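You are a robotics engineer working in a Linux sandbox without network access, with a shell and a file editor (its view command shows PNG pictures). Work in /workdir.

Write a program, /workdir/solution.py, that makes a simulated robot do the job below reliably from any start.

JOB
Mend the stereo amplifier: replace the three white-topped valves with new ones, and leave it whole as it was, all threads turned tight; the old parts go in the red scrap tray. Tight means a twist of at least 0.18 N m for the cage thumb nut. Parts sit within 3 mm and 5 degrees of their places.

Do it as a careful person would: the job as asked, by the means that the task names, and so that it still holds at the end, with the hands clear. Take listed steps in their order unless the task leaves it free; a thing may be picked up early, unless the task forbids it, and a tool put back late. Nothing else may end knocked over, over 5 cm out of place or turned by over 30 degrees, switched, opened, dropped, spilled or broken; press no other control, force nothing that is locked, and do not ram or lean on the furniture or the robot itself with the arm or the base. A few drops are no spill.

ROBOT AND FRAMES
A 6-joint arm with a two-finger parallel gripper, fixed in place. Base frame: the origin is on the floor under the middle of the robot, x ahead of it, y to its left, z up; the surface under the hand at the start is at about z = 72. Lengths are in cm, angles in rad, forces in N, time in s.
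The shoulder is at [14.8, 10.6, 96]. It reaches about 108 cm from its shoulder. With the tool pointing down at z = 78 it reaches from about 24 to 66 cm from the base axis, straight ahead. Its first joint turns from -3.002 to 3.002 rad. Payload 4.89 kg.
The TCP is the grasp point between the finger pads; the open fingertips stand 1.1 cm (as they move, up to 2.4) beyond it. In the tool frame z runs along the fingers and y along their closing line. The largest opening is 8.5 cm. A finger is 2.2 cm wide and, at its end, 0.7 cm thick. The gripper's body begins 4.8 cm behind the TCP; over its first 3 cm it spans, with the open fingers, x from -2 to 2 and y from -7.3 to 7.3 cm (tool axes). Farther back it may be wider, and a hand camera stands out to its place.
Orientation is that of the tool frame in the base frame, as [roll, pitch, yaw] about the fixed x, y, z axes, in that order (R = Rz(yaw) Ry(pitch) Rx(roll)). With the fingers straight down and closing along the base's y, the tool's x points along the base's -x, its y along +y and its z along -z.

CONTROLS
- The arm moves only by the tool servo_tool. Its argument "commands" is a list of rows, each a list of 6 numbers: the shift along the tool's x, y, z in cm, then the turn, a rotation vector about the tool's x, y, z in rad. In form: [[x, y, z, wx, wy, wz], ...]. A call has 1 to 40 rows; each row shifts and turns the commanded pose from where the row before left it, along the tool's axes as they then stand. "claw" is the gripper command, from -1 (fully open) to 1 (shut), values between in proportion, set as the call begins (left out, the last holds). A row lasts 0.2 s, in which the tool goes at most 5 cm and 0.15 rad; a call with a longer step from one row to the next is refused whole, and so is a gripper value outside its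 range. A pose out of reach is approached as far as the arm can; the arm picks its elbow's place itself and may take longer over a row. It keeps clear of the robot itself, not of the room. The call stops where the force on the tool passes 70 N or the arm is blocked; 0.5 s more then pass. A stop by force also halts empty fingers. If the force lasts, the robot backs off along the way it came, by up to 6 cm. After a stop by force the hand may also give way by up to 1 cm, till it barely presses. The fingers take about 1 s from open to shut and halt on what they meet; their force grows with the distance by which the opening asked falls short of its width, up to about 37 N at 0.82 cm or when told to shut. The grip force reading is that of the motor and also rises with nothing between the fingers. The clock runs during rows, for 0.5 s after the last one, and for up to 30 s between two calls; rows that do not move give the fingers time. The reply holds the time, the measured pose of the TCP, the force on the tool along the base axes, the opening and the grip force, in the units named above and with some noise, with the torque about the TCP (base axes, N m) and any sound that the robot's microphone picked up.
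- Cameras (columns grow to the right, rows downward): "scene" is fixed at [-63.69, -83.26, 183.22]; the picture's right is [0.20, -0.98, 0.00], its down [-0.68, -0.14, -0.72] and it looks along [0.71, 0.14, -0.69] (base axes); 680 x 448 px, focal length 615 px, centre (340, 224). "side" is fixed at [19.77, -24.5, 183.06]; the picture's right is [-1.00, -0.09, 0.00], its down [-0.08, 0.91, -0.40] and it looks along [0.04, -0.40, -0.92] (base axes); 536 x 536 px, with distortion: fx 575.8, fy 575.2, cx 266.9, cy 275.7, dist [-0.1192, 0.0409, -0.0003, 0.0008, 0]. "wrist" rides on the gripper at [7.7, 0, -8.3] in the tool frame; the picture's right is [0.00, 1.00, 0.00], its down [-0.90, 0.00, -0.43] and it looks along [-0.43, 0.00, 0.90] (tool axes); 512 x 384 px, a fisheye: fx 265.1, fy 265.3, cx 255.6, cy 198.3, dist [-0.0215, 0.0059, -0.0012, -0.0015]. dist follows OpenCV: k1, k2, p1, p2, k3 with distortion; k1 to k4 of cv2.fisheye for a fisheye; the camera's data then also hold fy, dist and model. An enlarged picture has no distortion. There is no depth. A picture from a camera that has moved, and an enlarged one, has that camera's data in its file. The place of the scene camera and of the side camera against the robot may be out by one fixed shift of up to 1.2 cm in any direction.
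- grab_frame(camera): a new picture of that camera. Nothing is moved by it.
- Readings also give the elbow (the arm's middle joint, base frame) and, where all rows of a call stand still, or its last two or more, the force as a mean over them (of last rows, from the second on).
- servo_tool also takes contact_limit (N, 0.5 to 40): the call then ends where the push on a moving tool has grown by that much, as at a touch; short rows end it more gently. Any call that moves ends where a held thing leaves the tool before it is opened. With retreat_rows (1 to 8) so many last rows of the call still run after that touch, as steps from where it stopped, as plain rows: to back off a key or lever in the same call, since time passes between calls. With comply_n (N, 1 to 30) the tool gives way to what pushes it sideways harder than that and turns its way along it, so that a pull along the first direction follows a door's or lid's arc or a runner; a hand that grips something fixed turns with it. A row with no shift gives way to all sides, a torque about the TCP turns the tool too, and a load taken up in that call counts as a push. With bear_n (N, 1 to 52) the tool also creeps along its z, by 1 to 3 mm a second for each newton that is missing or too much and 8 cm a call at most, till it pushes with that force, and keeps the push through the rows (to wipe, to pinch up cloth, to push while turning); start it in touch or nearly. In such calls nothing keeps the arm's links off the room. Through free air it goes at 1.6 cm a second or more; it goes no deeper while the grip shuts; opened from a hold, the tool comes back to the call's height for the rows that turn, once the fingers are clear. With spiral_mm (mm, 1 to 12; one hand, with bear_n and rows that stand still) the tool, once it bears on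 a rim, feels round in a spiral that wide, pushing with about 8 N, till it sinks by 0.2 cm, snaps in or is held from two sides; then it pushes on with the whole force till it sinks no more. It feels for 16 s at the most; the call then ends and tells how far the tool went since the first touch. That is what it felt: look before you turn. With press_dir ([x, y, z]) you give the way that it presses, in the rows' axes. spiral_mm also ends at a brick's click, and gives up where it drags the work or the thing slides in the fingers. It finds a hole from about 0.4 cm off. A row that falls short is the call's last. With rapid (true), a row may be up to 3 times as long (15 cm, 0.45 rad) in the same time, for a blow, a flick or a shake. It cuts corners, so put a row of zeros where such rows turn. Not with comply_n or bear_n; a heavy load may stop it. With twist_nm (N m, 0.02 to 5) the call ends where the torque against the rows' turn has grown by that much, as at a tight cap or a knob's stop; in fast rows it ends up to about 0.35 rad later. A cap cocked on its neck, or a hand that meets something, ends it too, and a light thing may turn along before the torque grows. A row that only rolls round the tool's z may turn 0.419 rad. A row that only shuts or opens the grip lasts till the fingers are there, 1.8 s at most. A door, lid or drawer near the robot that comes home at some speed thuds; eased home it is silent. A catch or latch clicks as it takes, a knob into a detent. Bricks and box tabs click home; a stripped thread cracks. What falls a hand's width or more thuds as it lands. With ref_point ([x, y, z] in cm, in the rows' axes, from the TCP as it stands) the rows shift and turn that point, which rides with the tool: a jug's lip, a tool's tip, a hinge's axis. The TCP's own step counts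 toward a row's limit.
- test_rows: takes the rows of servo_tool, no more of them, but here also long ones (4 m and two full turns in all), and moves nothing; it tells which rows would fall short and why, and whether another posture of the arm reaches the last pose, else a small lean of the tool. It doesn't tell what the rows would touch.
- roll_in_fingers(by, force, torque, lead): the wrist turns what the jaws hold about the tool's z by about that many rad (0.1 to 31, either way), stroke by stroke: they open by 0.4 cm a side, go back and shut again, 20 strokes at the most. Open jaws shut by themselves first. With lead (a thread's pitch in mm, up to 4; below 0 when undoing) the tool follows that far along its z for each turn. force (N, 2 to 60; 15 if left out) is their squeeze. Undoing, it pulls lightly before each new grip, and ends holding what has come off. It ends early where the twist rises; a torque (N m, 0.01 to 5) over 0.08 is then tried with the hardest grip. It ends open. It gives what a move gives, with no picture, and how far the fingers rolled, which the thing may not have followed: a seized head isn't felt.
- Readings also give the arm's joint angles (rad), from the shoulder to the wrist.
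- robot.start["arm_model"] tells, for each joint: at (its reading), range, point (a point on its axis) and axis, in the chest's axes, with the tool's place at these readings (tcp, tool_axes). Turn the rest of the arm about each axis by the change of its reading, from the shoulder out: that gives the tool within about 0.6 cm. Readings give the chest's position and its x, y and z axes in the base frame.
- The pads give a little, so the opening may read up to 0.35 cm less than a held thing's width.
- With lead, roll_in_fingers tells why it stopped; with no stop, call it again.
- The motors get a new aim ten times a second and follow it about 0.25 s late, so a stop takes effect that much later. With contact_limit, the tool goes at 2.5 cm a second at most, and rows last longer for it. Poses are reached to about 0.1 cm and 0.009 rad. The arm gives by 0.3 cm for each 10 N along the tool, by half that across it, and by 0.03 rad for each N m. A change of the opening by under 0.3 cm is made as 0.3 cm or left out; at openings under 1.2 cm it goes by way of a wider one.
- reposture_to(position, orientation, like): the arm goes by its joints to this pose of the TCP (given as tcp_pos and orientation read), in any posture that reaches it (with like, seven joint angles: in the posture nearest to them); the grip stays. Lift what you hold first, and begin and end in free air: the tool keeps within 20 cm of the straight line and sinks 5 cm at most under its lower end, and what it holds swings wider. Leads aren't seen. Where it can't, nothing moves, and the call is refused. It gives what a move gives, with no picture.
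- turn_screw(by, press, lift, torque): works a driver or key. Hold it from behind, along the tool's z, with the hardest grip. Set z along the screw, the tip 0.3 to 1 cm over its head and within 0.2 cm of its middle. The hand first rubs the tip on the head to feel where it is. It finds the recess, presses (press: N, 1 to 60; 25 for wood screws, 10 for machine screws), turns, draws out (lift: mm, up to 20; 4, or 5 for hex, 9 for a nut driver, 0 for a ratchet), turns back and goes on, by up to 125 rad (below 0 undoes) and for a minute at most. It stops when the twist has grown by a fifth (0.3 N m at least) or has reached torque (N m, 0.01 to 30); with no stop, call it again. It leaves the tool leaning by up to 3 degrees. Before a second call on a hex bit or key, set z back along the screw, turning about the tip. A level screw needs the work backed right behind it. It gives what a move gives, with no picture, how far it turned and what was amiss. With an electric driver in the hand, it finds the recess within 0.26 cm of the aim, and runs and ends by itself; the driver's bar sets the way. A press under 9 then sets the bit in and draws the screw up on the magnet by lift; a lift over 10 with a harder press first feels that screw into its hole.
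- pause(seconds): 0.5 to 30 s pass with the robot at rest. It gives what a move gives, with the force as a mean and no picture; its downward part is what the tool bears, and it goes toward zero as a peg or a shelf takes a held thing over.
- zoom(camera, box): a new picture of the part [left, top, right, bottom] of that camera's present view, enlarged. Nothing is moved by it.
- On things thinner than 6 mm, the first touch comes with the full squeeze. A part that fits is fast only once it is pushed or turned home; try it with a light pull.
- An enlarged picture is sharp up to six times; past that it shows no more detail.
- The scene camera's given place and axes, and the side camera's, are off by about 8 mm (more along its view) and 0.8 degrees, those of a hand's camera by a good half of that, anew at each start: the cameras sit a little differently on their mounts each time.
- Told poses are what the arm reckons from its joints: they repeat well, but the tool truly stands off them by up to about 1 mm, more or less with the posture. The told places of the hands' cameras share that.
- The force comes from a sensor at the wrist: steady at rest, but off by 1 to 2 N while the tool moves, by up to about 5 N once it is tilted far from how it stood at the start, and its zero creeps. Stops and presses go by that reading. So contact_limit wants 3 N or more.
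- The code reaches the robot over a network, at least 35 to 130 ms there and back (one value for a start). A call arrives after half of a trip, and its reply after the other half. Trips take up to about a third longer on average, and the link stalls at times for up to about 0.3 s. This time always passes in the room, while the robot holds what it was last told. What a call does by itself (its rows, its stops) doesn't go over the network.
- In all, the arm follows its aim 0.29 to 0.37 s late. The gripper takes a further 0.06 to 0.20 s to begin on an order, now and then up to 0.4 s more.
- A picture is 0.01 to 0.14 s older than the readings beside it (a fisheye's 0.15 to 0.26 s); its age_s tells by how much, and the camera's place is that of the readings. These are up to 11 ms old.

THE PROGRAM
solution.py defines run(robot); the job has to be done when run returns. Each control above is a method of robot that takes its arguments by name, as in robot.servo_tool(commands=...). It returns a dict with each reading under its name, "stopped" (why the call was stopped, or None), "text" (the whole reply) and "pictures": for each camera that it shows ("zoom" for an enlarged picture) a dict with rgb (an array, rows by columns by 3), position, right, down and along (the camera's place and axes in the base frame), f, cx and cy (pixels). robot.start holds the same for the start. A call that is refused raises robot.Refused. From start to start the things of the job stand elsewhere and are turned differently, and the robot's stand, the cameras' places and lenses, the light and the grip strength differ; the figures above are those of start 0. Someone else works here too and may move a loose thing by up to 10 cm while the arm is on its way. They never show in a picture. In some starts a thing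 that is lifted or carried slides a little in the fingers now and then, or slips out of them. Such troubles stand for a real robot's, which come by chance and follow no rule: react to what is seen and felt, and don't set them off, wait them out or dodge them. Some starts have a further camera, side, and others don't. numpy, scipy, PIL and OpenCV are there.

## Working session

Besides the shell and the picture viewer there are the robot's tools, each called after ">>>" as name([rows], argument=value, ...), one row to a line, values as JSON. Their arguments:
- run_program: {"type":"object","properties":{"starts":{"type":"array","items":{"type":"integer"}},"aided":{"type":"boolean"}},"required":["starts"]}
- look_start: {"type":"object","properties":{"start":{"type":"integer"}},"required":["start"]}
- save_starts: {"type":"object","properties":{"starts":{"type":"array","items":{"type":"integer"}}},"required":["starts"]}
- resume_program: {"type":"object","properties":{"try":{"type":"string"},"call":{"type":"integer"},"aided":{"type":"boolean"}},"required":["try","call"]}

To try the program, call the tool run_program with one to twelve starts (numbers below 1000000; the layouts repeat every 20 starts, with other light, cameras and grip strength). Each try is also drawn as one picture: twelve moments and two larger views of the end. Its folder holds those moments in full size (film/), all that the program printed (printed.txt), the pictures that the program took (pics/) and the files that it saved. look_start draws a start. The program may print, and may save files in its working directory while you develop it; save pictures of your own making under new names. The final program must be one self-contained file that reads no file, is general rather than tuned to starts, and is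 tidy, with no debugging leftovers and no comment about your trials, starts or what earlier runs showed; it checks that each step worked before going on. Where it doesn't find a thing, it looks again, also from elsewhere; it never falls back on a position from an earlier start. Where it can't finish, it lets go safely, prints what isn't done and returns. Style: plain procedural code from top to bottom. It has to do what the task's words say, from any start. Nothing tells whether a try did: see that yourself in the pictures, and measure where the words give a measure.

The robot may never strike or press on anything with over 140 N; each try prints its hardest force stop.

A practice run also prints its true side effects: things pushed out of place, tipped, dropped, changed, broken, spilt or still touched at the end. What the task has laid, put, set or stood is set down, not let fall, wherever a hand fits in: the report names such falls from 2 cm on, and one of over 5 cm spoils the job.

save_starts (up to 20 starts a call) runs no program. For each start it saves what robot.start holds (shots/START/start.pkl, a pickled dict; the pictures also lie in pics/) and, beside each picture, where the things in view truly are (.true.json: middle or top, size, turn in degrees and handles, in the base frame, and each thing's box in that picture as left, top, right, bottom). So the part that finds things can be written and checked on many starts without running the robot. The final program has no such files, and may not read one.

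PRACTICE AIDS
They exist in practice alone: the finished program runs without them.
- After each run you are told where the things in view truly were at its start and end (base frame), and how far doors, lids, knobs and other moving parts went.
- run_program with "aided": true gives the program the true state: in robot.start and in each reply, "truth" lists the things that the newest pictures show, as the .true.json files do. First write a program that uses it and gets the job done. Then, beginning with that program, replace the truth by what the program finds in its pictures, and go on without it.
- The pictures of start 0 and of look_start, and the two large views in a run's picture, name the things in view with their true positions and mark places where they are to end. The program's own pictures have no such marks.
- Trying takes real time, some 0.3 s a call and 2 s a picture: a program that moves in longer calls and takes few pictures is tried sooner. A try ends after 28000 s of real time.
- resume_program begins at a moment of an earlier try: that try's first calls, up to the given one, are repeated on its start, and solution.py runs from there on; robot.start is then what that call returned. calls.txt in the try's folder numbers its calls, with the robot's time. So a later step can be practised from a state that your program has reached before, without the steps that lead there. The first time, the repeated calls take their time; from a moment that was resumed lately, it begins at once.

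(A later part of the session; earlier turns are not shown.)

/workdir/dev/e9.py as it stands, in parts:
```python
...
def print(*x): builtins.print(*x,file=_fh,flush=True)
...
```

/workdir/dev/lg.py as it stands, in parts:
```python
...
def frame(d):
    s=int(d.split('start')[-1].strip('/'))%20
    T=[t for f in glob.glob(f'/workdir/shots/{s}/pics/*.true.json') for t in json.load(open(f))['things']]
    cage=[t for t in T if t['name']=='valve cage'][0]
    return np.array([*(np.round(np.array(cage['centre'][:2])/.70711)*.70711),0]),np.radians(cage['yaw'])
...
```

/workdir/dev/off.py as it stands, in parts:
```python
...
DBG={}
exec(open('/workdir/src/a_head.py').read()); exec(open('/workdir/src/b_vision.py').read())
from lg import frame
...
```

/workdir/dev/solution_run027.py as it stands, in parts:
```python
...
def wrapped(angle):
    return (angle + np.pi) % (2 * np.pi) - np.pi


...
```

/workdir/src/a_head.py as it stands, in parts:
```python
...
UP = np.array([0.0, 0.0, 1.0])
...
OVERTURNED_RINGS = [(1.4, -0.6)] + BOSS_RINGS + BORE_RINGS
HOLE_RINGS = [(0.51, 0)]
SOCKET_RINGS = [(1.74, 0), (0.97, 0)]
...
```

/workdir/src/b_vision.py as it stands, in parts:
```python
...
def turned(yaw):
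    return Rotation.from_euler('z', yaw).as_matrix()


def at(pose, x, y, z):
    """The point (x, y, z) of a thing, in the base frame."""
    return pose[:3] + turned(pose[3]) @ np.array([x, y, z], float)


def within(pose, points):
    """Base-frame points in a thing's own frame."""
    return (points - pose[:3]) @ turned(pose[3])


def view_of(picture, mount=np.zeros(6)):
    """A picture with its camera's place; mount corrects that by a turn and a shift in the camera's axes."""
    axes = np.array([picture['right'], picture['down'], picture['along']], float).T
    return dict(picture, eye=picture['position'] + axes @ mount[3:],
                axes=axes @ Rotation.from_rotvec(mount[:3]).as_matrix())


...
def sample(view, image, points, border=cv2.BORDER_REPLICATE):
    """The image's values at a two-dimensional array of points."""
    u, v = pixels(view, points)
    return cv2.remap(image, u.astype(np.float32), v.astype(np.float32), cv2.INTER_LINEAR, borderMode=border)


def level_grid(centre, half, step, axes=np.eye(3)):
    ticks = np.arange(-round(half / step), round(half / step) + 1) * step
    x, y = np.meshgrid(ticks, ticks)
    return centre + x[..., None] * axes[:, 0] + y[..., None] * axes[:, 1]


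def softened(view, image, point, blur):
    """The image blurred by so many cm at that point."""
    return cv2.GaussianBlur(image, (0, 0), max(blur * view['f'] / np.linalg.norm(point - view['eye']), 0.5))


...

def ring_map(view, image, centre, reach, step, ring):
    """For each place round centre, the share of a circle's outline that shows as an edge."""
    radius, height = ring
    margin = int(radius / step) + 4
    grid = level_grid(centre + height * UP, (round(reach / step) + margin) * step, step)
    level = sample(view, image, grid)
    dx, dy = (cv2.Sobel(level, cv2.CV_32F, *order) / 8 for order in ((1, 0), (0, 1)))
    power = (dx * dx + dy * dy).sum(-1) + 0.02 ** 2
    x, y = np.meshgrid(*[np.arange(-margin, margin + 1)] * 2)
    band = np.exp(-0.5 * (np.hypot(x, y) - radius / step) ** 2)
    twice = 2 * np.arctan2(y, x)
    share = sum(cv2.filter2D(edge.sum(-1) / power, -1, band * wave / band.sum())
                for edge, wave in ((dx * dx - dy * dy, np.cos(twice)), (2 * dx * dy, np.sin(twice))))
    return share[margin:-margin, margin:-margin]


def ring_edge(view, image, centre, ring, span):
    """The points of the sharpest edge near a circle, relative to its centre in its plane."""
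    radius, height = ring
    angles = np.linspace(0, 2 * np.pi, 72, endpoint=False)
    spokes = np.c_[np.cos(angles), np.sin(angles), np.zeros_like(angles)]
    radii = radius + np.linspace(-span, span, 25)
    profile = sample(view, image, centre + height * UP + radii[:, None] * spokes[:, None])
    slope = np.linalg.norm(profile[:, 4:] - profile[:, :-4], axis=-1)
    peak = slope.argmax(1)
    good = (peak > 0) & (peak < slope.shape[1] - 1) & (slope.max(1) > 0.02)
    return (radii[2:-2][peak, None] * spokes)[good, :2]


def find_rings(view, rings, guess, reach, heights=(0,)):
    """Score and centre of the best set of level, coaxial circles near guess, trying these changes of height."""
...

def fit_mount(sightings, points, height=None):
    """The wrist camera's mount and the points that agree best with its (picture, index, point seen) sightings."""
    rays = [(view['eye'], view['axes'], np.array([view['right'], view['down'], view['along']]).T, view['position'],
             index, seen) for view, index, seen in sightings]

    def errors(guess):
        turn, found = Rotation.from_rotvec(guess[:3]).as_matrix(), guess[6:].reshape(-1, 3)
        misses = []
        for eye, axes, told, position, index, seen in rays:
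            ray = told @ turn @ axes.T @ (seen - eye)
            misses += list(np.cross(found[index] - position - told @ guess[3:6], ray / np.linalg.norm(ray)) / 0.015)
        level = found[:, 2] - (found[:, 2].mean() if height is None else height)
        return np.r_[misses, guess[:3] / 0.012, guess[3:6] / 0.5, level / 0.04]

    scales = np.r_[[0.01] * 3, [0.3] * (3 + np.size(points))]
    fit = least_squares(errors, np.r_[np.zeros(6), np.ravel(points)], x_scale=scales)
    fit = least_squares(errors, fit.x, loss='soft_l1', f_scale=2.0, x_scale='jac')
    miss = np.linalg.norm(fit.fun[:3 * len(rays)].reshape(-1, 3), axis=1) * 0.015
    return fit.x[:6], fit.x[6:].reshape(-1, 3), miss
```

```bash
cd /workdir; awk '$2>735 && $2<800' runs/027_start211/calls.txt | tr '\n' ';'; echo; ls runs/027_start211/pics/*.png | sed 's/.*\///' | sort -n | awk -F_ '$1>380 && $1<560' | tr '\n' ' '; cat dev/mont.py
```

```text
362 740.9 s servo_tool;363 741.1 s zoom;364 742.4 s servo_tool;365 744.1 s servo_tool;366 745.7 s servo_tool;367 747.6 s servo_tool;368 748.9 s servo_tool;369 750.9 s servo_tool;370 752.2 s servo_tool;371 752.3 s zoom;372 752.4 s test_rows;373 754.2 s servo_tool;374 755.7 s servo_tool;375 755.9 s zoom;376 756.0 s zoom;377 756.5 s zoom;378 756.9 s zoom;379 757.3 s zoom;380 757.4 s test_rows;381 758.4 s servo_tool;382 760.5 s servo_tool;383 762.0 s servo_tool;384 768.2 s servo_tool;385 768.3 s zoom;386 771.3 s servo_tool;387 772.6 s servo_tool;388 772.8 s zoom;389 775.0 s servo_tool;390 777.1 s servo_tool;391 778.5 s servo_tool;392 784.4 s servo_tool;393 789.2 s servo_tool;394 790.4 s servo_tool;395 792.0 s servo_tool;396 793.3 s servo_tool;397 794.7 s servo_tool;398 797.0 s servo_tool;399 798.3 s servo_tool;400 799.6 s servo_tool;
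381_zoom.png 404_zoom.png 408_zoom.png 414_zoom.png 422_zoom.png 426_zoom.png 427_zoom.png 428_zoom.png 429_zoom.png 430_zoom.png 437_zoom.png 440_zoom.png 514_zoom.png 518_zoom.png 519_zoom.png 520_zoom.png 521_zoom.png 522_zoom.png 523_zoom.png 524_zoom.png 525_zoom.png 526_zoom.png 527_zoom.png 528_zoom.png 529_zoom.png 530_zoom.png 531_zoom.png 532_zoom.png 533_zoom.png 534_zoom.png 535_zoom.png 536_zoom.png 537_zoom.png 538_zoom.png 541_zoom.png 542_zoom.png 543_zoom.png 544_zoom.png 545_zoom.png 546_zoom.png 547_zoom.png 548_zoom.png 549_zoom.png 550_zoom.png 551_zoom.png 552_zoom.png 553_zoom.png 554_zoom.png 555_zoom.png 556_zoom.png 557_zoom.png 558_zoom.png 559_zoom.png import sys
from PIL import Image, ImageDraw
out,cols,size=sys.argv[1],int(sys.argv[2]),int(sys.argv[3]); fs=sys.argv[4:]
ims=[Image.open(f).convert('RGB') for f in fs]
ims=[im.resize((size,int(size*im.height/im.width)),Image.LANCZOS) for im in ims]
h=max(im.height for im in ims); rows=(len(ims)+cols-1)//cols
W=Image.new('RGB',(cols*size,rows*h))
for i,im in enumerate(ims):
    ImageDraw.Draw(im).text((3,3),fs[i].split('/')[-1] if len(set(f.split('/')[-1] for f in fs))>1 else fs[i],fill=(255,255,0)); W.paste(im,((i%cols)*size,(i//cols)*h))
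W.save(out)
```

```bash
cd /workdir/runs/027_start211/pics; python3 ../../../dev/mont.py /workdir/v/m.png 4 320 414_zoom.png 422_zoom.png 426_zoom.png 427_zoom.png 428_zoom.png 429_zoom.png 430_zoom.png 437_zoom.png 440_zoom.png 518_zoom.png 519_zoom.png 520_zoom.png; ls | sed 's/.*\///' | sort -n | grep png | awk -F_ '$1>300 && $1<430' | tr '\n' ' '
```

```text
312_zoom.png 315_zoom.png 342_zoom.png 345_zoom.png 372_zoom.png 374_zoom.png 381_zoom.png 404_zoom.png 408_zoom.png 414_zoom.png 422_zoom.png 426_zoom.png 427_zoom.png 428_zoom.png 429_zoom.png 
```

View /workdir/v/m.png

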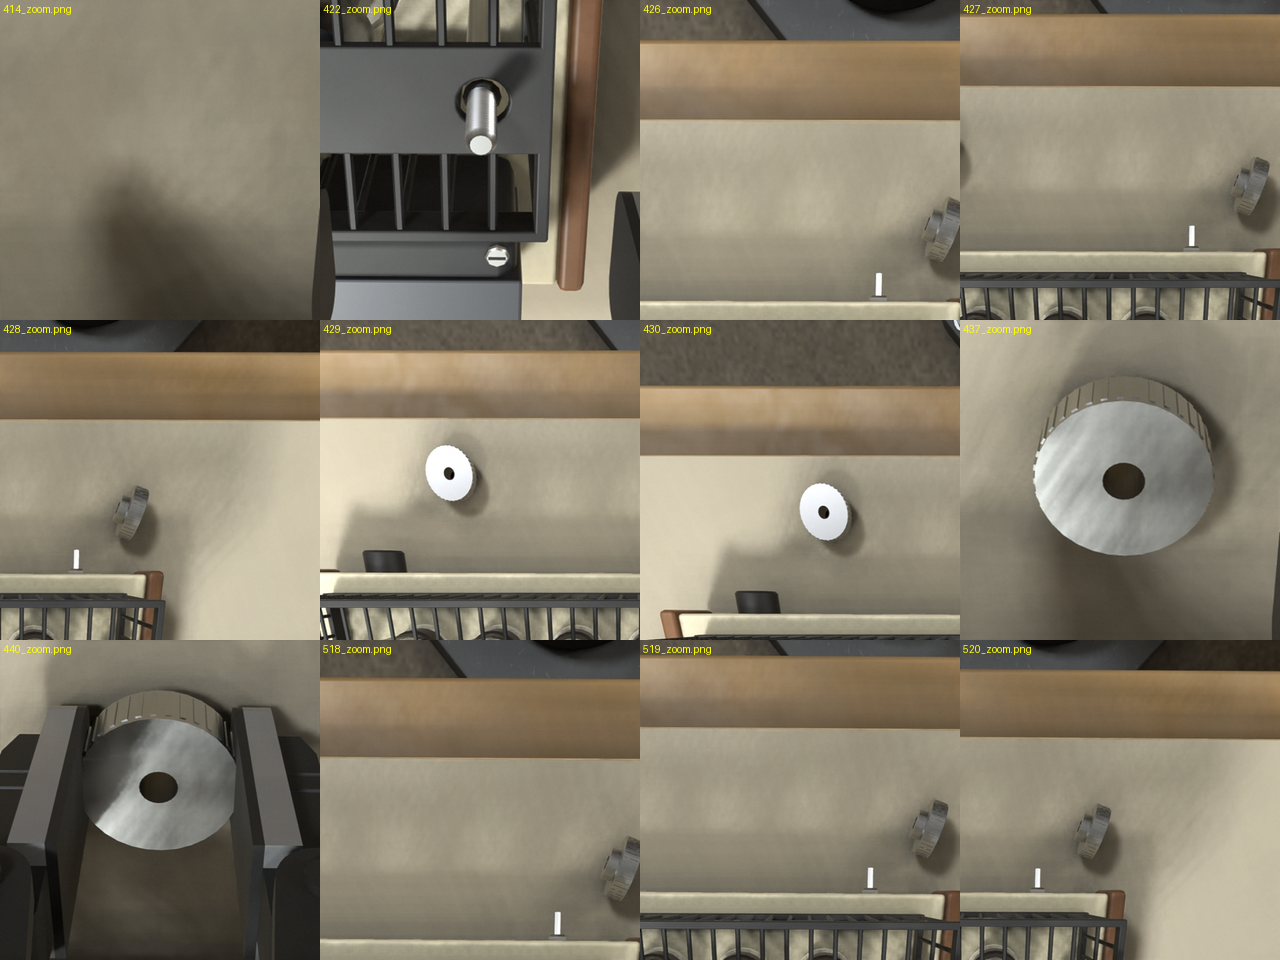

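```bash
cd /workdir/runs/027_start211/pics; python3 ../../../dev/mont.py /workdir/v/m.png 3 420 404_zoom.png 408_zoom.png 414_zoom.png ../film/07_616s.png ../film/08_768s.png ../film/05_277s.png; awk '$1>=330 && $1<=372' ../calls.txt | tr '\n' ';'
```

```text
330 668.8 s servo_tool;331 669.9 s servo_tool;332 670.1 s zoom;333 673.2 s servo_tool;334 674.7 s servo_tool;335 683.5 s servo_tool;336 684.6 s servo_tool;337 688.8 s servo_tool;338 695.3 s servo_tool;339 696.6 s servo_tool;340 705.4 s servo_tool;341 706.8 s servo_tool;342 708.1 s servo_tool;343 709.7 s servo_tool;344 711.2 s servo_tool;345 712.5 s servo_tool;346 714.6 s servo_tool;347 718.9 s servo_tool;348 720.5 s servo_tool;349 722.0 s servo_tool;350 723.5 s servo_tool;351 725.2 s servo_tool;352 726.6 s servo_tool;353 726.7 s zoom;354 726.8 s test_rows;355 728.6 s servo_tool;356 730.1 s servo_tool;357 730.3 s zoom;358 730.4 s test_rows;359 731.4 s servo_tool;360 733.5 s servo_tool;361 735.0 s servo_tool;362 740.9 s servo_tool;363 741.1 s zoom;364 742.4 s servo_tool;365 744.1 s servo_tool;366 745.7 s servo_tool;367 747.6 s servo_tool;368 748.9 s servo_tool;369 750.9 s servo_tool;370 752.2 s servo_tool;371 752.3 s zoom;372 752.4 s test_rows;
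```

View /workdir/v/m.png

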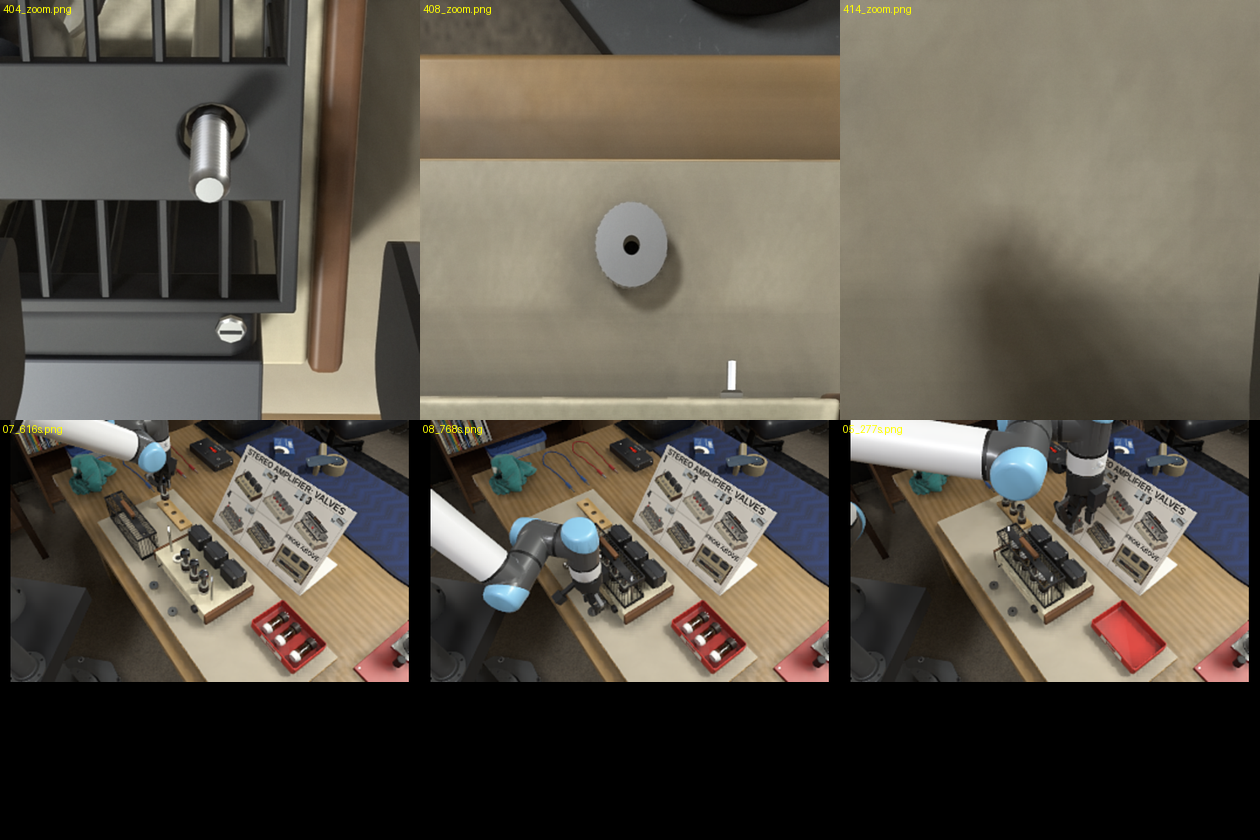

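```bash
cd /workdir; cat dev/parkcheck.py; cat dev/say.py dev/proxy.py; cat runs/027_start211/pics/426_zoom.json; nproc
```

```text
import sys,json,glob,re; sys.path.insert(0,'.'); sys.path.insert(0,'dev')
import numpy as np, solution as S
from PIL import Image
from lg import frame
for d in sorted(glob.glob('runs/024_start*')):
    C,a=frame(d); amp=np.r_[C[:2],74.8,a]
    calls=[l.split() for l in open(d+'/calls.txt')]
    s=''.join('.' if c[3]=='servo_tool' else c[3][0] for c in calls); out=[]
    for m in re.finditer(r't\.{1,3}zt+\.{3,5}z',s):
        n=m.start()+m.group().index('z')+1; zs=sorted(glob.glob(d+'/pics/*_zoom.json')); f=zs[s[:n].count('z')-1]
        j=json.load(open(f)); 
        pic={k:(np.array(v) if isinstance(v,list) else v) for k,v in j.items()}; pic['rgb']=np.array(Image.open(f[:-4]+'png'))[...,:3]
        v=S.view_of(pic); ray=v['axes']@[(256-v['cx'])/v['f'],(256-v['cy'])/v['f'],1]; g=v['eye']+ray*(76.2-v['eye'][2])/ray[2]
        sc,top=S.find_rings(v,S.NUT_RINGS,g,2.5); o=S.find_rings(v,S.OVERTURNED_RINGS,top,1.5); boss=S.find_rings(v,S.BOSS_RINGS,o[1],.1)[0]
        out.append((n,round(float(sc),2),S.within(amp,top)[:2].round(1).tolist(),'boss',round(float(boss),2),'detour' if s[m.end():m.end()+9]=='.'*9 else ''))
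    print(d[-3:],out)


import pickle
DBG = {}
_fh = open('dbg.txt', 'a')
def say(*x): print('[%d]' % len(_LOG), *x, file=_fh, flush=True)


# ---- development wrapper (not part of the final program) ----
import pickle as _pk, traceback as _tb, sys as _sys
_LOG = []
_WORDS = ('valve', 'nut', 'scrap', 'amp', 'tray')
def _keep(name, k, r):
    e = {q: r.get(q) for q in ('time', 'tcp_pos', 'orientation', 'force', 'torque', 'width', 'finger_force', 'joint angles', 'stopped', 'text')}
    e['call'] = name
    e['args'] = {q: (v if q != 'commands' else (len(v), np.round(np.sum(v, 0), 3).tolist())) for q, v in k.items()}
    f = _sys._getframe(2); st = []
    while f is not None and len(st) < 8 and f.f_code.co_name != 'run':
        st.append('%s:%d' % (f.f_code.co_name, f.f_lineno)); f = f.f_back
    e['stack'] = st
    T = r.get('truth')
    if T is not None:
        T = T if isinstance(T, list) else T['things']
        e['truth'] = [{q: t[q] for q in t if q != 'box'} for t in T if any(w in t['name'] for w in _WORDS)]
    e['pics'] = {c: {q: v for q, v in p.items() if q != 'rgb'} for c, p in (r.get('pictures') or {}).items()}
    _LOG.append(e)
    with open('log.pkl', 'ab') as fh: _pk.dump(e, fh)
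class _Proxy:
    def __init__(s, robot): s._r = robot; s.start = robot.start; s.Refused = robot.Refused
    def __getattr__(s, name):
        f = getattr(s._r, name)
        def g(**k):
            r = f(**k); _keep(name, k, r); return r
        return g
_run = run
def run(robot):
    _keep('start', {}, robot.start)
    _run(_Proxy(robot))
{"position": [26.73, -43.21, 115.36], "right": [0.7087, 0.7055, -0.0008], "down": [0.6365, -0.639, 0.4319], "along": [0.3041, -0.3065, -0.902], "f": 1026.0, "cx": 253.8, "cy": 971.3, "age_s": 0.229}2
```

```bash
cd /workdir; cp -r src dev/src_run027
python3 - <<'E'
import re
p='src/b_vision.py'; s=open(p).read()
old=s[s.index("def ring_map("):s.index("def ring_edge(")]
new='''def edge_waves(level):
    """A picture's edges as the cosine and the sine of twice their direction; both fade where it is plain."""
    dx, dy = (cv2.Sobel(level, cv2.CV_32F, *order) / 8 for order in ((1, 0), (0, 1)))
    power = (dx * dx + dy * dy).sum(-1) + 0.02 ** 2
    return np.array([(dx * dx - dy * dy).sum(-1), (2 * dx * dy).sum(-1)]) / power


def outline_map(edges, outline):
    """For each place, the share of an outline that shows among the edges; both are given as waves."""
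    margin = outline.shape[1] // 2
    share = sum(cv2.filter2D(edge, -1, wave) for edge, wave in zip(edges, outline)) / np.hypot(*outline).sum()
    return share[margin:-margin, margin:-margin]


def ring_map(view, image, centre, reach, step, ring):
    """For each place round centre, the share of a circle's outline that shows as an edge."""
    radius, height = ring
    margin = int(radius / step) + 4
    grid = level_grid(centre + height * UP, (round(reach / step) + margin) * step, step)
    x, y = np.meshgrid(*[np.arange(-margin, margin + 1)] * 2)
    band = np.exp(-0.5 * (np.hypot(x, y) - radius / step) ** 2)
    twice = 2 * np.arctan2(y, x)
    return outline_map(edge_waves(sample(view, image, grid)), band * np.array([np.cos(twice), np.sin(twice)]))


'''
s=s.replace(old,new)
new2='''def standing_sketch(eye, pose, step, margin):
    """A nut on its rim with its middle at pose and its flat side towards x, as eye sees it on the level."""
    sketch, angles = np.zeros((2 * margin + 1, 2 * margin + 1, 3), np.float32), np.arange(24) * np.pi / 12
    side = 1 if within(pose, eye)[0] > 0 else -1
    for radius, *ends in NUT_DRUMS[::side]:
        for faces in (ends, ends[::side][1:]):
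            points = np.array([at(pose, x, radius * np.cos(a), radius * np.sin(a)) for x in faces for a in angles])
            cast = eye + (points - eye) * (pose[2] - eye[2]) / (points[:, 2:] - eye[2])
            hull = cv2.convexHull(np.int32(16 * ((cast - pose[:3])[:, :2] / step + margin)))
            cv2.fillConvexPoly(sketch, hull, (0.1 * radius, 0.04 * len(faces), 0), shift=4)
    return cv2.GaussianBlur(sketch, (0, 0), 0.7)


def find_standing_nut(view, guess, reach, turns=36):
    """Score, middle and the way that the flat side faces, of the best match of a nut on its rim near guess."""
    step = max(0.05, reach / 60)
    margin = int(2.4 / step)
    image = softened(view, np.log(view['rgb'].astype(np.float32) + 25), guess, 0.6 * step)
    edges = edge_waves(sample(view, image, level_grid(guess, (round(reach / step) + margin) * step, step)))
    yaws = np.arange(turns) * 2 * np.pi / turns
    shares = np.array([outline_map(edges, edge_waves(standing_sketch(view['eye'], np.r_[guess, yaw], step, margin)))
                       for yaw in yaws])
    turn, row, column = np.unravel_index(shares.argmax(), shares.shape)
    return shares.max(), level_grid(guess, reach, step)[row, column], turned(yaws[turn])[:, 0]


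'''
s=s.replace("def fit_mount(",new2+"def fit_mount(")
open(p,'w').write(s)
p='src/a_head.py'; s=open(p).read()
s=s.replace("HOLE_RINGS = ","NUT_DRUMS = [(0.75, -0.7, -0.1), (1.4, -0.1, 0.7)]  # the boss and the wheel: radius, and ends along the axis\nHOLE_RINGS = ")
open(p,'w').write(s)
E
cat src/[a-z]_*.py | grep -v '#D$' > dev/cand.py
cat > dev/t_rim.py <<'E'
import sys,json,glob,time; sys.path.insert(0,'dev')
import numpy as np, cand as S
from PIL import Image
def load(f):
    j=json.load(open(f)); pic={k:(np.array(v) if isinstance(v,list) else v) for k,v in j.items()}; pic['rgb']=np.array(Image.open(f[:-4]+'png'))[...,:3]
    return S.view_of(pic)
def centre(v,z=76.2):
    ray=v['axes']@[(256-v['cx'])/v['f'],(256-v['cy'])/v['f'],1]; return v['eye']+ray*(z-v['eye'][2])/ray[2]
if __name__=='__main__':
    from lg import frame
    d='runs/027_start211'; C,a=frame(d); amp=np.r_[C[:2],74.8,a]; print(amp)
    fs=sorted(glob.glob(d+'/pics/*_zoom.json'),key=lambda f:int(f.split('/')[-1].split('_')[0]))
    fs=[f for f in fs if 519<=int(f.split('/')[-1].split('_')[0])<=690]
    t=time.time()
    for f in fs:
        v=load(f); g=centre(v)
        if np.linalg.norm(g-v['eye'])>70: continue
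        sc,m,n=S.find_standing_nut(v,g,5.5,24)
        l=S.within(amp,m); true=np.linalg.norm(l[:2]-[-12.7,-8.1])<1.5
        near=np.abs(S.within(amp,g)[:2]-[-12.7,-8.1]).max()<6
        if true or near or sc>0.33:
            s2,m2,n2=S.find_standing_nut(v,m,1.0)
            print(f[-14:-10],'T' if true else 'n' if near else '-',round(float(sc),2),l[:2].round(1),round(np.degrees(S.wrapped(np.arctan2(n[1],n[0])-a))),'| fine',round(float(s2),2),S.within(amp,m2)[:2].round(2),round(np.degrees(S.wrapped(np.arctan2(n2[1],n2[0])-a))),'eye',S.within(amp,v['eye']).round(), 'ring',round(float(S.find_rings(v,S.NUT_RINGS,m,1.5)[0]),2))
    print(time.time()-t,len(fs))
E
python3 dev/t_rim.py
```

```text
[ 26.16 -50.2   74.8   -2.36]
/519 - 0.45 [-6.8 -3.5] -90 | fine 0.48 [-6.77 -3.56] -95 eye [-5. -5. 41.] ring 0.29
/520 T 0.43 [-12.7  -7.9] 165 | fine 0.48 [-12.75  -7.93] 165 eye [-5. -5. 41.] ring 0.33
/521 - 0.46 [  2.6 -14.7] -90 | fine 0.32 [  2.82 -13.63] 95 eye [-5. -5. 41.] ring 0.15
/522 - 0.53 [-4. -1.] -180 | fine 0.51 [-4.06 -0.94] -175 eye [-5. -5. 41.] ring 0.28
/523 - 0.65 [-11.8  -1. ] 0 | fine 0.56 [-11.77  -0.92] -5 eye [-5. -5. 41.] ring 0.3
/524 - 0.55 [ 0.9 -1. ] -180 | fine 0.49 [ 0.78 -0.9 ] -175 eye [-5. -5. 41.] ring 0.29
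/525 - 0.46 [  9.1 -14.8] -90 | fine 0.33 [  8.95 -14.63] -85 eye [-5. -5. 41.] ring 0.17
/526 - 0.47 [-24.8 -14.6] -90 | fine 0.37 [-24.76 -13.51] 85 eye [-5. -5. 41.] ring 0.13
/527 - 0.59 [-4.2  5.8] -15 | fine 0.57 [-3.95  5.64] -175 eye [-5. -5. 41.] ring 0.27
/528 - 0.46 [-15.1  -1.3] 0 | fine 0.52 [-14.84  -1.36] -5 eye [-5. -5. 41.] ring 0.27
/529 - 0.52 [13.7 -3.7] -90 | fine 0.5 [13.72 -3.68] -95 eye [-5. -5. 41.] ring 0.29
/530 - 0.52 [-15.1   9.1] 0 | fine 0.44 [-15.17   9.01] 5 eye [-5. -5. 41.] ring 0.21
/531 - 0.54 [ 4.1 11.1] -90 | fine 0.5 [ 4.3  11.03] -95 eye [-5. -5. 41.] ring 0.29
/532 - 0.41 [-21.9  10.1] -90 | fine 0.34 [-21.85  10.18] -85 eye [-5. -5. 41.] ring 0.23
/533 - 0.54 [10.4 10.9] -90 | fine 0.48 [10.33 10.9 ] -85 eye [-5. -5. 41.] ring 0.35
/534 - 0.46 [-3.4 10.5] -15 | fine 0.43 [-3.64 10.61] -15 eye [-5. -5. 41.] ring 0.36
/535 - 0.47 [ 3.9 22.1] -15 | fine 0.35 [ 4.18 22.16] -175 eye [-5. -5. 41.] ring 0.21
/536 - 0.52 [-14.3  13. ] -180 | fine 0.45 [-14.28  13.06] -175 eye [-5. -5. 41.] ring 0.21
/537 - 0.43 [10.  11.1] -90 | fine 0.49 [10.32 10.92] -85 eye [-5. -5. 41.] ring 0.32
/538 - 0.37 [-21.5  10. ] -90 | fine 0.34 [-21.82  10.17] -85 eye [-5. -5. 41.] ring 0.22
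/541 - 0.37 [ -3.5 -14.6] -90 | fine 0.26 [ -2.83 -14.61] -95 eye [-4. -5. 41.] ring 0.16
/542 - 0.43 [-5.8 -3.5] -90 | fine 0.5 [-4.54 -3.58] -85 eye [-4. -5. 41.] ring 0.25
/543 n 0.46 [-12.3  -3.4] -90 | fine 0.52 [-12.9   -3.58] -85 eye [-4. -5. 41.] ring 0.24
/544 - 0.46 [  2.8 -14.7] -90 | fine 0.3 [  3.13 -14.62] -85 eye [-4. -5. 41.] ring 0.14
/545 - 0.54 [ 1.3 -1. ] -180 | fine 0.51 [ 1.43 -0.98] 175 eye [-4. -5. 41.] ring 0.32
/546 - 0.64 [-12.5  -0.9] 0 | fine 0.6 [-12.41  -0.95] -5 eye [-4. -5. 41.] ring 0.29
/547 - 0.56 [ 0.1 -1. ] -180 | fine 0.54 [ 1.39 -0.96] 175 eye [-4. -5. 41.] ring 0.31
/548 - 0.45 [-24.3 -14.7] -90 | fine 0.35 [-24.62 -13.53] 85 eye [-4. -5. 41.] ring 0.16
/549 - 0.48 [13.6 -3.5] -90 | fine 0.52 [13.64 -3.69] -95 eye [-4. -5. 41.] ring 0.32
/550 - 0.53 [-15.9  -1.1] 0 | fine 0.46 [-15.61  -1.03] -5 eye [-4. -5. 41.] ring 0.3
/551 - 0.58 [-5.9  5.9] -165 | fine 0.56 [-6.13  5.61] -5 eye [-4. -5. 41.] ring 0.28
/552 - 0.54 [-15.3   9. ] 0 | fine 0.47 [-15.75   8.78] -15 eye [-4. -5. 41.] ring 0.25
/553 - 0.55 [20.1 -1. ] -180 | fine 0.47 [18.87 -1.1 ] -175 eye [-4. -5. 41.] ring 0.3
/554 - 0.53 [ 3.8 11. ] -90 | fine 0.5 [ 3.96 10.99] -95 eye [-4. -5. 41.] ring 0.3
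/555 - 0.46 [-15.6   8.9] -15 | fine 0.47 [-15.7    8.78] -15 eye [-4. -5. 41.] ring 0.27
/556 - 0.54 [ 9.9 10.9] -90 | fine 0.48 [ 9.9  10.91] -85 eye [-4. -5. 41.] ring 0.33
/557 - 0.47 [-3.6 10.6] -15 | fine 0.42 [-3.74 10.61] -15 eye [-4. -5. 41.] ring 0.31
/558 - 0.5 [-15.1  13. ] 0 | fine 0.39 [-15.11  13.07] -5 eye [-4. -5. 41.] ring 0.18
/559 - 0.47 [ 5.4 22.1] -15 | fine 0.34 [ 5.71 22.14] -175 eye [-4. -5. 41.] ring 0.21
/560 - 0.38 [-21.4  10. ] -90 | fine 0.33 [-21.89  10.15] -85 eye [-4. -5. 41.] ring 0.21
/561 - 0.47 [12.7  9.2] -90 | fine 0.44 [12.53  9.03] -95 eye [-4. -5. 41.] ring 0.2
/564 - 0.4 [ -2.5 -14.6] -90 | fine 0.27 [ -3.35 -14.57] -95 eye [ 4. -5. 41.] ring 0.16
/565 - 0.44 [-4.1 -3.5] -90 | fine 0.48 [-3.1  -3.49] -95 eye [ 4. -5. 41.] ring 0.24
/566 T 0.54 [-13.3  -6.9] 30 | fine 0.45 [-13.25  -6.92] 25 eye [ 4. -5. 41.] ring 0.41
/567 - 0.45 [ 3.3 -3.5] -90 | fine 0.51 [ 4.69 -3.52] -85 eye [ 4. -5. 41.] ring 0.28
/568 - 0.6 [-6.1 -0.9] 0 | fine 0.51 [-6.13 -0.93] -5 eye [ 4. -5. 41.] ring 0.28
/569 - 0.55 [-12.4  -0.8] -180 | fine 0.47 [-12.33  -0.95] 175 eye [ 4. -5. 41.] ring 0.31
/570 - 0.61 [ 4.9 -0.9] -180 | fine 0.59 [ 4.91 -0.9 ] 175 eye [ 4. -5. 41.] ring 0.31
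/571 - 0.48 [11.4 -3.5] -90 | fine 0.51 [11.43 -3.56] -95 eye [ 4. -5. 41.] ring 0.26
/572 - 0.5 [1.3 5.7] -15 | fine 0.57 [0.39 5.75] 5 eye [ 4. -5. 41.] ring 0.25
/573 - 0.5 [-9.4 11.2] -75 | fine 0.48 [-9.3  11.25] -85 eye [ 4. -5. 41.] ring 0.27
/574 - 0.71 [11.3 -0.9] -180 | fine 0.54 [11.2  -0.88] -175 eye [ 4. -5. 41.] ring 0.27
/575 - 0.68 [11.3 -0.8] -180 | fine 0.55 [11.33 -0.95] 175 eye [ 4. -5. 41.] ring 0.27
/576 - 0.55 [2.1 6. ] -165 | fine 0.58 [1.84 5.84] -5 eye [ 4. -5. 41.] ring 0.27
/577 - 0.56 [7.7 5.6] 165 | fine 0.62 [6.43 5.63] 175 eye [ 4. -5. 41.] ring 0.28
/578 - 0.46 [ 19.6 -13.5] 90 | fine 0.35 [ 20.39 -13.65] 95 eye [ 4. -5. 41.] ring 0.11
/579 - 0.45 [-6.5 12.2] 30 | fine 0.41 [-7.12 12.4 ] 5 eye [ 4. -5. 41.] ring 0.28
/580 - 0.44 [-12.5   9.5] -90 | fine 0.43 [-12.29   9.31] -85 eye [ 4. -5. 41.] ring 0.2
/581 - 0.48 [15.9 -1. ] -180 | fine 0.59 [15.77 -0.97] -175 eye [ 4. -5. 41.] ring 0.26
/582 - 0.69 [11.3 -0.8] -180 | fine 0.55 [11.33 -0.95] 175 eye [ 4. -5. 41.] ring 0.27
/583 - 0.47 [ 5.  10.6] -15 | fine 0.43 [ 4.95 10.56] -15 eye [ 4. -5. 41.] ring 0.34
/584 - 0.51 [15.7  5.6] -180 | fine 0.57 [15.81  5.61] 175 eye [ 4. -5. 41.] ring 0.34
/585 - 0.46 [15.4 12.8] -180 | fine 0.37 [14.56 12.74] -5 eye [ 4. -5. 41.] ring 0.22
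/586 - 0.49 [23.9 14.4] -180 | fine 0.49 [23.93 14.48] -175 eye [ 4. -5. 41.] ring 0.25
/589 - 0.41 [ -0.7 -13.6] 90 | fine 0.33 [ -0.85 -13.64] 95 eye [-16.  -5.  41.] ring 0.19
/590 n 0.42 [-6.6 -3.6] -90 | fine 0.47 [-7.77 -3.65] -95 eye [-16.  -5.  41.] ring 0.23
/591 - 0.46 [  1.5 -14.8] -90 | fine 0.33 [  1.84 -13.69] 95 eye [-16.  -5.  41.] ring 0.18
/592 - 0.54 [-9.4 -1. ] 0 | fine 0.49 [-9.18 -0.44] -175 eye [-16.  -5.  41.] ring 0.27
/593 n 0.48 [-14.1  -7. ] -15 | fine 0.4 [-14.2   -6.97] -15 eye [-16.  -5.  41.] ring 0.31
/594 - 0.51 [ 1.1 -3.7] -90 | fine 0.48 [-0.02 -3.68] -95 eye [-16.  -5.  41.] ring 0.34
/595 - 0.55 [-9.4 -1. ] 0 | fine 0.5 [-9.2  -0.49] -175 eye [-16.  -5.  41.] ring 0.25
/596 - 0.54 [-3.6 11. ] -105 | fine 0.5 [-3.69 10.98] -95 eye [-16.  -5.  41.] ring 0.31
/597 - 0.46 [-26.  -14.7] -90 | fine 0.37 [-26.18 -13.55] 85 eye [-16.  -5.  41.] ring 0.13
/598 - 0.54 [ 2.4 10.9] -90 | fine 0.53 [ 1.94 10.94] -95 eye [-16.  -5.  41.] ring 0.33
/599 - 0.54 [-13.3   3.3] -180 | fine 0.52 [-13.35   3.3 ] 175 eye [-16.  -5.  41.] ring 0.22
/601 - 0.44 [-21.8  10. ] -90 | fine 0.38 [-21.8   10.13] -85 eye [-16.  -5.  41.] ring 0.25
/602 - 0.46 [-6.6 22.1] -15 | fine 0.37 [-6.37 22.16] -175 eye [-16.  -5.  41.] ring 0.22
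/603 - 0.46 [ 2. 11.] -90 | fine 0.51 [ 1.89 10.95] -95 eye [-16.  -5.  41.] ring 0.34
/604 - 0.45 [-32.3 -13.4] 90 | fine 0.38 [-31.28 -13.5 ] 85 eye [-16.  -5.  41.] ring 0.09
/605 - 0.52 [-13.2  12.8] -180 | fine 0.53 [-13.32  12.95] -175 eye [-16.  -5.  41.] ring 0.2
/607 - 0.46 [-23.7  22.2] -165 | fine 0.41 [-23.73  22.17] 15 eye [-16.  -5.  41.] ring 0.21
/608 - 0.39 [-35.8   9. ] -90 | fine 0.36 [-35.82  10.25] -85 eye [-16.  -5.  41.] ring 0.19
/609 - 0.35 [-33.7  11.7] -90 | fine 0.31 [-33.81  11.83] -75 eye [-16.  -5.  41.] ring 0.4
/613 - 0.43 [  1.4 -13.7] 90 | fine 0.38 [  1.39 -13.74] 95 eye [-24.  -5.  41.] ring 0.12
/614 - 0.43 [-7.2 -2.7] 120 | fine 0.51 [-7.85 -2.39] 95 eye [-24.  -5.  41.] ring 0.24
/615 - 0.61 [-8.7 -2.6] 105 | fine 0.57 [-8.62 -2.53] 105 eye [-24.  -5.  41.] ring 0.3
/616 n 0.51 [-14.   -7.2] 165 | fine 0.45 [-14.14  -7.12] 175 eye [-24.  -5.  41.] ring 0.32
/617 - 0.58 [-9.  -2.6] 105 | fine 0.55 [-8.65 -2.52] 105 eye [-24.  -5.  41.] ring 0.31
/618 - 0.55 [-7.9  2.3] -75 | fine 0.5 [-8.    2.04] -65 eye [-24.  -5.  41.] ring 0.25
/619 - 0.45 [-26.8 -13.6] 90 | fine 0.36 [-27.41 -13.6 ] 95 eye [-24.  -5.  41.] ring 0.11
/620 - 0.49 [-13.2  12.9] 0 | fine 0.47 [-13.23  12.76] 5 eye [-24.  -5.  41.] ring 0.2
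/621 - 0.35 [-17.9   1. ] 0 | fine 0.26 [-18.07   1.83] 5 eye [-24.  -5.  41.] ring 0.0
/622 - 0.44 [-21.9  10. ] -90 | fine 0.36 [-21.83  10.01] -95 eye [-24.  -5.  41.] ring 0.28
/623 - 0.44 [-6.6 11. ] -90 | fine 0.5 [-6.68 10.91] -95 eye [-24.  -5.  41.] ring 0.34
/624 - 0.46 [-29.4 -13.5] 90 | fine 0.38 [-29.17 -13.6 ] 85 eye [-24.  -5.  41.] ring 0.09
/625 - 0.55 [-13.3  12.7] 0 | fine 0.48 [-13.23  12.76] 5 eye [-24.  -5.  41.] ring 0.2
/627 - 0.33 [-22.4  21. ] -105 | fine 0.31 [-21.54  21.29] 5 eye [-24.  -5.  41.] ring 0.13
/628 - 0.37 [-35.8  10.1] -90 | fine 0.35 [-35.87  10.17] -85 eye [-24.  -5.  41.] ring 0.36
/629 - 0.5 [-40.3 -13.5] 90 | fine 0.41 [-40.35 -13.54] 85 eye [-24.  -5.  41.] ring 0.15
/630 - 0.41 [-43.7   2.1] -90 | fine 0.28 [-43.62   2.09] -85 eye [-24.  -5.  41.] ring 0.0
/631 - 0.48 [-31.7  22.2] -165 | fine 0.4 [-31.71  22.28] -165 eye [-24.  -5.  41.] ring 0.19
/632 - 0.38 [-36.6  11.1] -15 | fine 0.29 [-36.86  10.6 ] -5 eye [-24.  -5.  41.] ring 0.36
/633 - 0.42 [-46.4  18.3] -90 | fine 0.32 [-46.51  18.4 ] -85 eye [-24.  -5.  41.] ring 0.17
/636 n 0.37 [ -1.1 -13.4] 90 | fine 0.32 [ -1.44 -14.52] -95 eye [16. -5. 41.] ring 0.17
/637 - 0.46 [-0.3 -3.4] -90 | fine 0.48 [-1.59 -3.42] -85 eye [16. -5. 41.] ring 0.22
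/638 - 0.52 [-6.  -3.5] -90 | fine 0.54 [-6.23 -3.42] -85 eye [16. -5. 41.] ring 0.26
/639 - 0.46 [ 7.8 -3.4] -90 | fine 0.47 [ 8.57 -3.41] -85 eye [16. -5. 41.] ring 0.22
/640 - 0.61 [ 9.  -0.8] 0 | fine 0.6 [ 9.56 -0.82] 175 eye [16. -5. 41.] ring 0.28
/641 - 0.51 [0.1 9. ] -105 | fine 0.42 [0.18 8.96] -105 eye [16. -5. 41.] ring 0.22
/642 - 0.55 [14.2 -3.1] -180 | fine 0.52 [14.24 -3.12] 175 eye [16. -5. 41.] ring 0.25
/643 - 0.49 [ 9.  11.2] -90 | fine 0.47 [ 9.13 11.17] -85 eye [16. -5. 41.] ring 0.33
/644 - 0.58 [11.  -1.8] 0 | fine 0.45 [11.02 -1.83] 5 eye [16. -5. 41.] ring 0.29
/645 - 0.44 [0.2 9.2] -90 | fine 0.4 [ 0.23 10.46] 35 eye [16. -5. 41.] ring 0.25
/646 - 0.51 [22.4  7.9] 0 | fine 0.46 [22.87  7.84] -175 eye [16. -5. 41.] ring 0.21
/647 - 0.46 [ 8.2 22.4] -165 | fine 0.38 [ 7.94 23.31] 15 eye [16. -5. 41.] ring 0.22
/648 - 0.44 [ 21.6 -13.4] 90 | fine 0.33 [ 21.43 -13.58] 95 eye [16. -5. 41.] ring 0.0
/649 - 0.6 [25.   6.4] 90 | fine 0.43 [24.88  6.12] 85 eye [16. -5. 41.] ring 0.23
/650 - 0.51 [21.1 14.3] -15 | fine 0.53 [21.16 13.01] -175 eye [16. -5. 41.] ring 0.11
/651 - 0.56 [24.7 11.7] 0 | fine 0.59 [25.26 11.81] -175 eye [16. -5. 41.] ring 0.33
/652 - 0.45 [ 37.3 -13.5] 90 | fine 0.38 [ 37.31 -13.64] 95 eye [16. -5. 41.] ring 0.15
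/653 - 0.46 [32.8  5.2] 90 | fine 0.33 [32.41  4.14] -95 eye [16. -5. 41.] ring 0.15
/654 - 0.57 [24.9 11.9] 0 | fine 0.59 [25.3 11.8] -175 eye [16. -5. 41.] ring 0.32
/655 - 0.58 [35.7 12.3] -165 | fine 0.61 [35.75 12.34] -165 eye [16. -5. 41.] ring 0.32
/656 - 0.59 [35.7 12.4] -165 | fine 0.6 [35.74 12.37] -165 eye [16. -5. 41.] ring 0.31
/659 n 0.36 [ -1.8 -13.4] 90 | fine 0.31 [ -0.48 -13.44] 85 eye [24. -5. 41.] ring 0.15
/660 - 0.46 [  9.5 -13.4] 90 | fine 0.36 [ 10.14 -13.48] 85 eye [24. -5. 41.] ring 0.16
/661 - 0.57 [8.  0.9] 75 | fine 0.55 [7.88 0.92] 75 eye [24. -5. 41.] ring 0.29
/662 - 0.47 [13.7 -3.1] 0 | fine 0.43 [13.69 -3.13] 175 eye [24. -5. 41.] ring 0.23
/663 - 0.5 [8.9 2.4] -105 | fine 0.45 [8.91 3.55] -105 eye [24. -5. 41.] ring 0.31
/664 - 0.48 [ 9.4 -2.4] -90 | fine 0.47 [ 9.53 -2.39] -95 eye [24. -5. 41.] ring 0.3
/665 - 0.53 [13.5 13.1] -180 | fine 0.47 [13.55 12.97] 175 eye [24. -5. 41.] ring 0.17
/666 - 0.47 [ 9.4 12.5] 0 | fine 0.44 [ 9.53 12.33] 5 eye [24. -5. 41.] ring 0.18
/667 - 0.44 [ 22.1 -13.4] 90 | fine 0.32 [ 20.96 -13.55] 85 eye [24. -5. 41.] ring 0.09
/668 - 0.52 [24.9  6.3] 90 | fine 0.42 [25.25  6.25] 95 eye [24. -5. 41.] ring 0.23
/669 - 0.55 [13.5 12.9] -180 | fine 0.47 [13.53 13.02] 175 eye [24. -5. 41.] ring 0.17
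/670 - 0.6 [26.3 11.2] 0 | fine 0.59 [25.85 12.  ] -175 eye [24. -5. 41.] ring 0.25
/671 - 0.43 [ 32.4 -13.5] 90 | fine 0.37 [ 31.89 -13.58] 95 eye [24. -5. 41.] ring 0.14
/672 - 0.47 [32.6  5.2] 90 | fine 0.33 [32.57  5.  ] 85 eye [24. -5. 41.] ring 0.16
/673 - 0.59 [26.3 11.1] 0 | fine 0.57 [25.86 12.01] -175 eye [24. -5. 41.] ring 0.25
/674 - 0.59 [35.  12.3] 0 | fine 0.62 [35.71 12.47] -165 eye [24. -5. 41.] ring 0.33
/675 - 0.41 [ 38.2 -13.5] 90 | fine 0.34 [ 38.29 -13.61] 95 eye [24. -5. 41.] ring 0.15
/676 - 0.58 [35.  12.4] 0 | fine 0.61 [35.55 12.38] -175 eye [24. -5. 41.] ring 0.31
/677 - 0.35 [42.8 -1.7] -90 | fine 0.24 [42.82 -1.73] -95 eye [24. -5. 41.] ring 0.0
/678 - 0.53 [38.5  7.6] -180 | fine 0.51 [38.42  7.72] -175 eye [24. -5. 41.] ring 0.27
/679 - 0.49 [36.4 12.6] -165 | fine 0.61 [35.7  12.51] -165 eye [24. -5. 41.] ring 0.3
/685 - 0.61 [12.3 11. ] -180 | fine 0.63 [12.33 10.94] -5 eye [11. -8. 30.] ring 0.39
/689 - 0.37 [ -3.6 -14.7] -90 | fine 0.26 [ -3.74 -14.59] -85 eye [-5. -5. 41.] ring 0.14
/690 - 0.42 [-6.9 -3.6] -90 | fine 0.45 [-6.69 -3.59] -85 eye [-5. -5. 41.] ring 0.32
42.82340669631958 151
```

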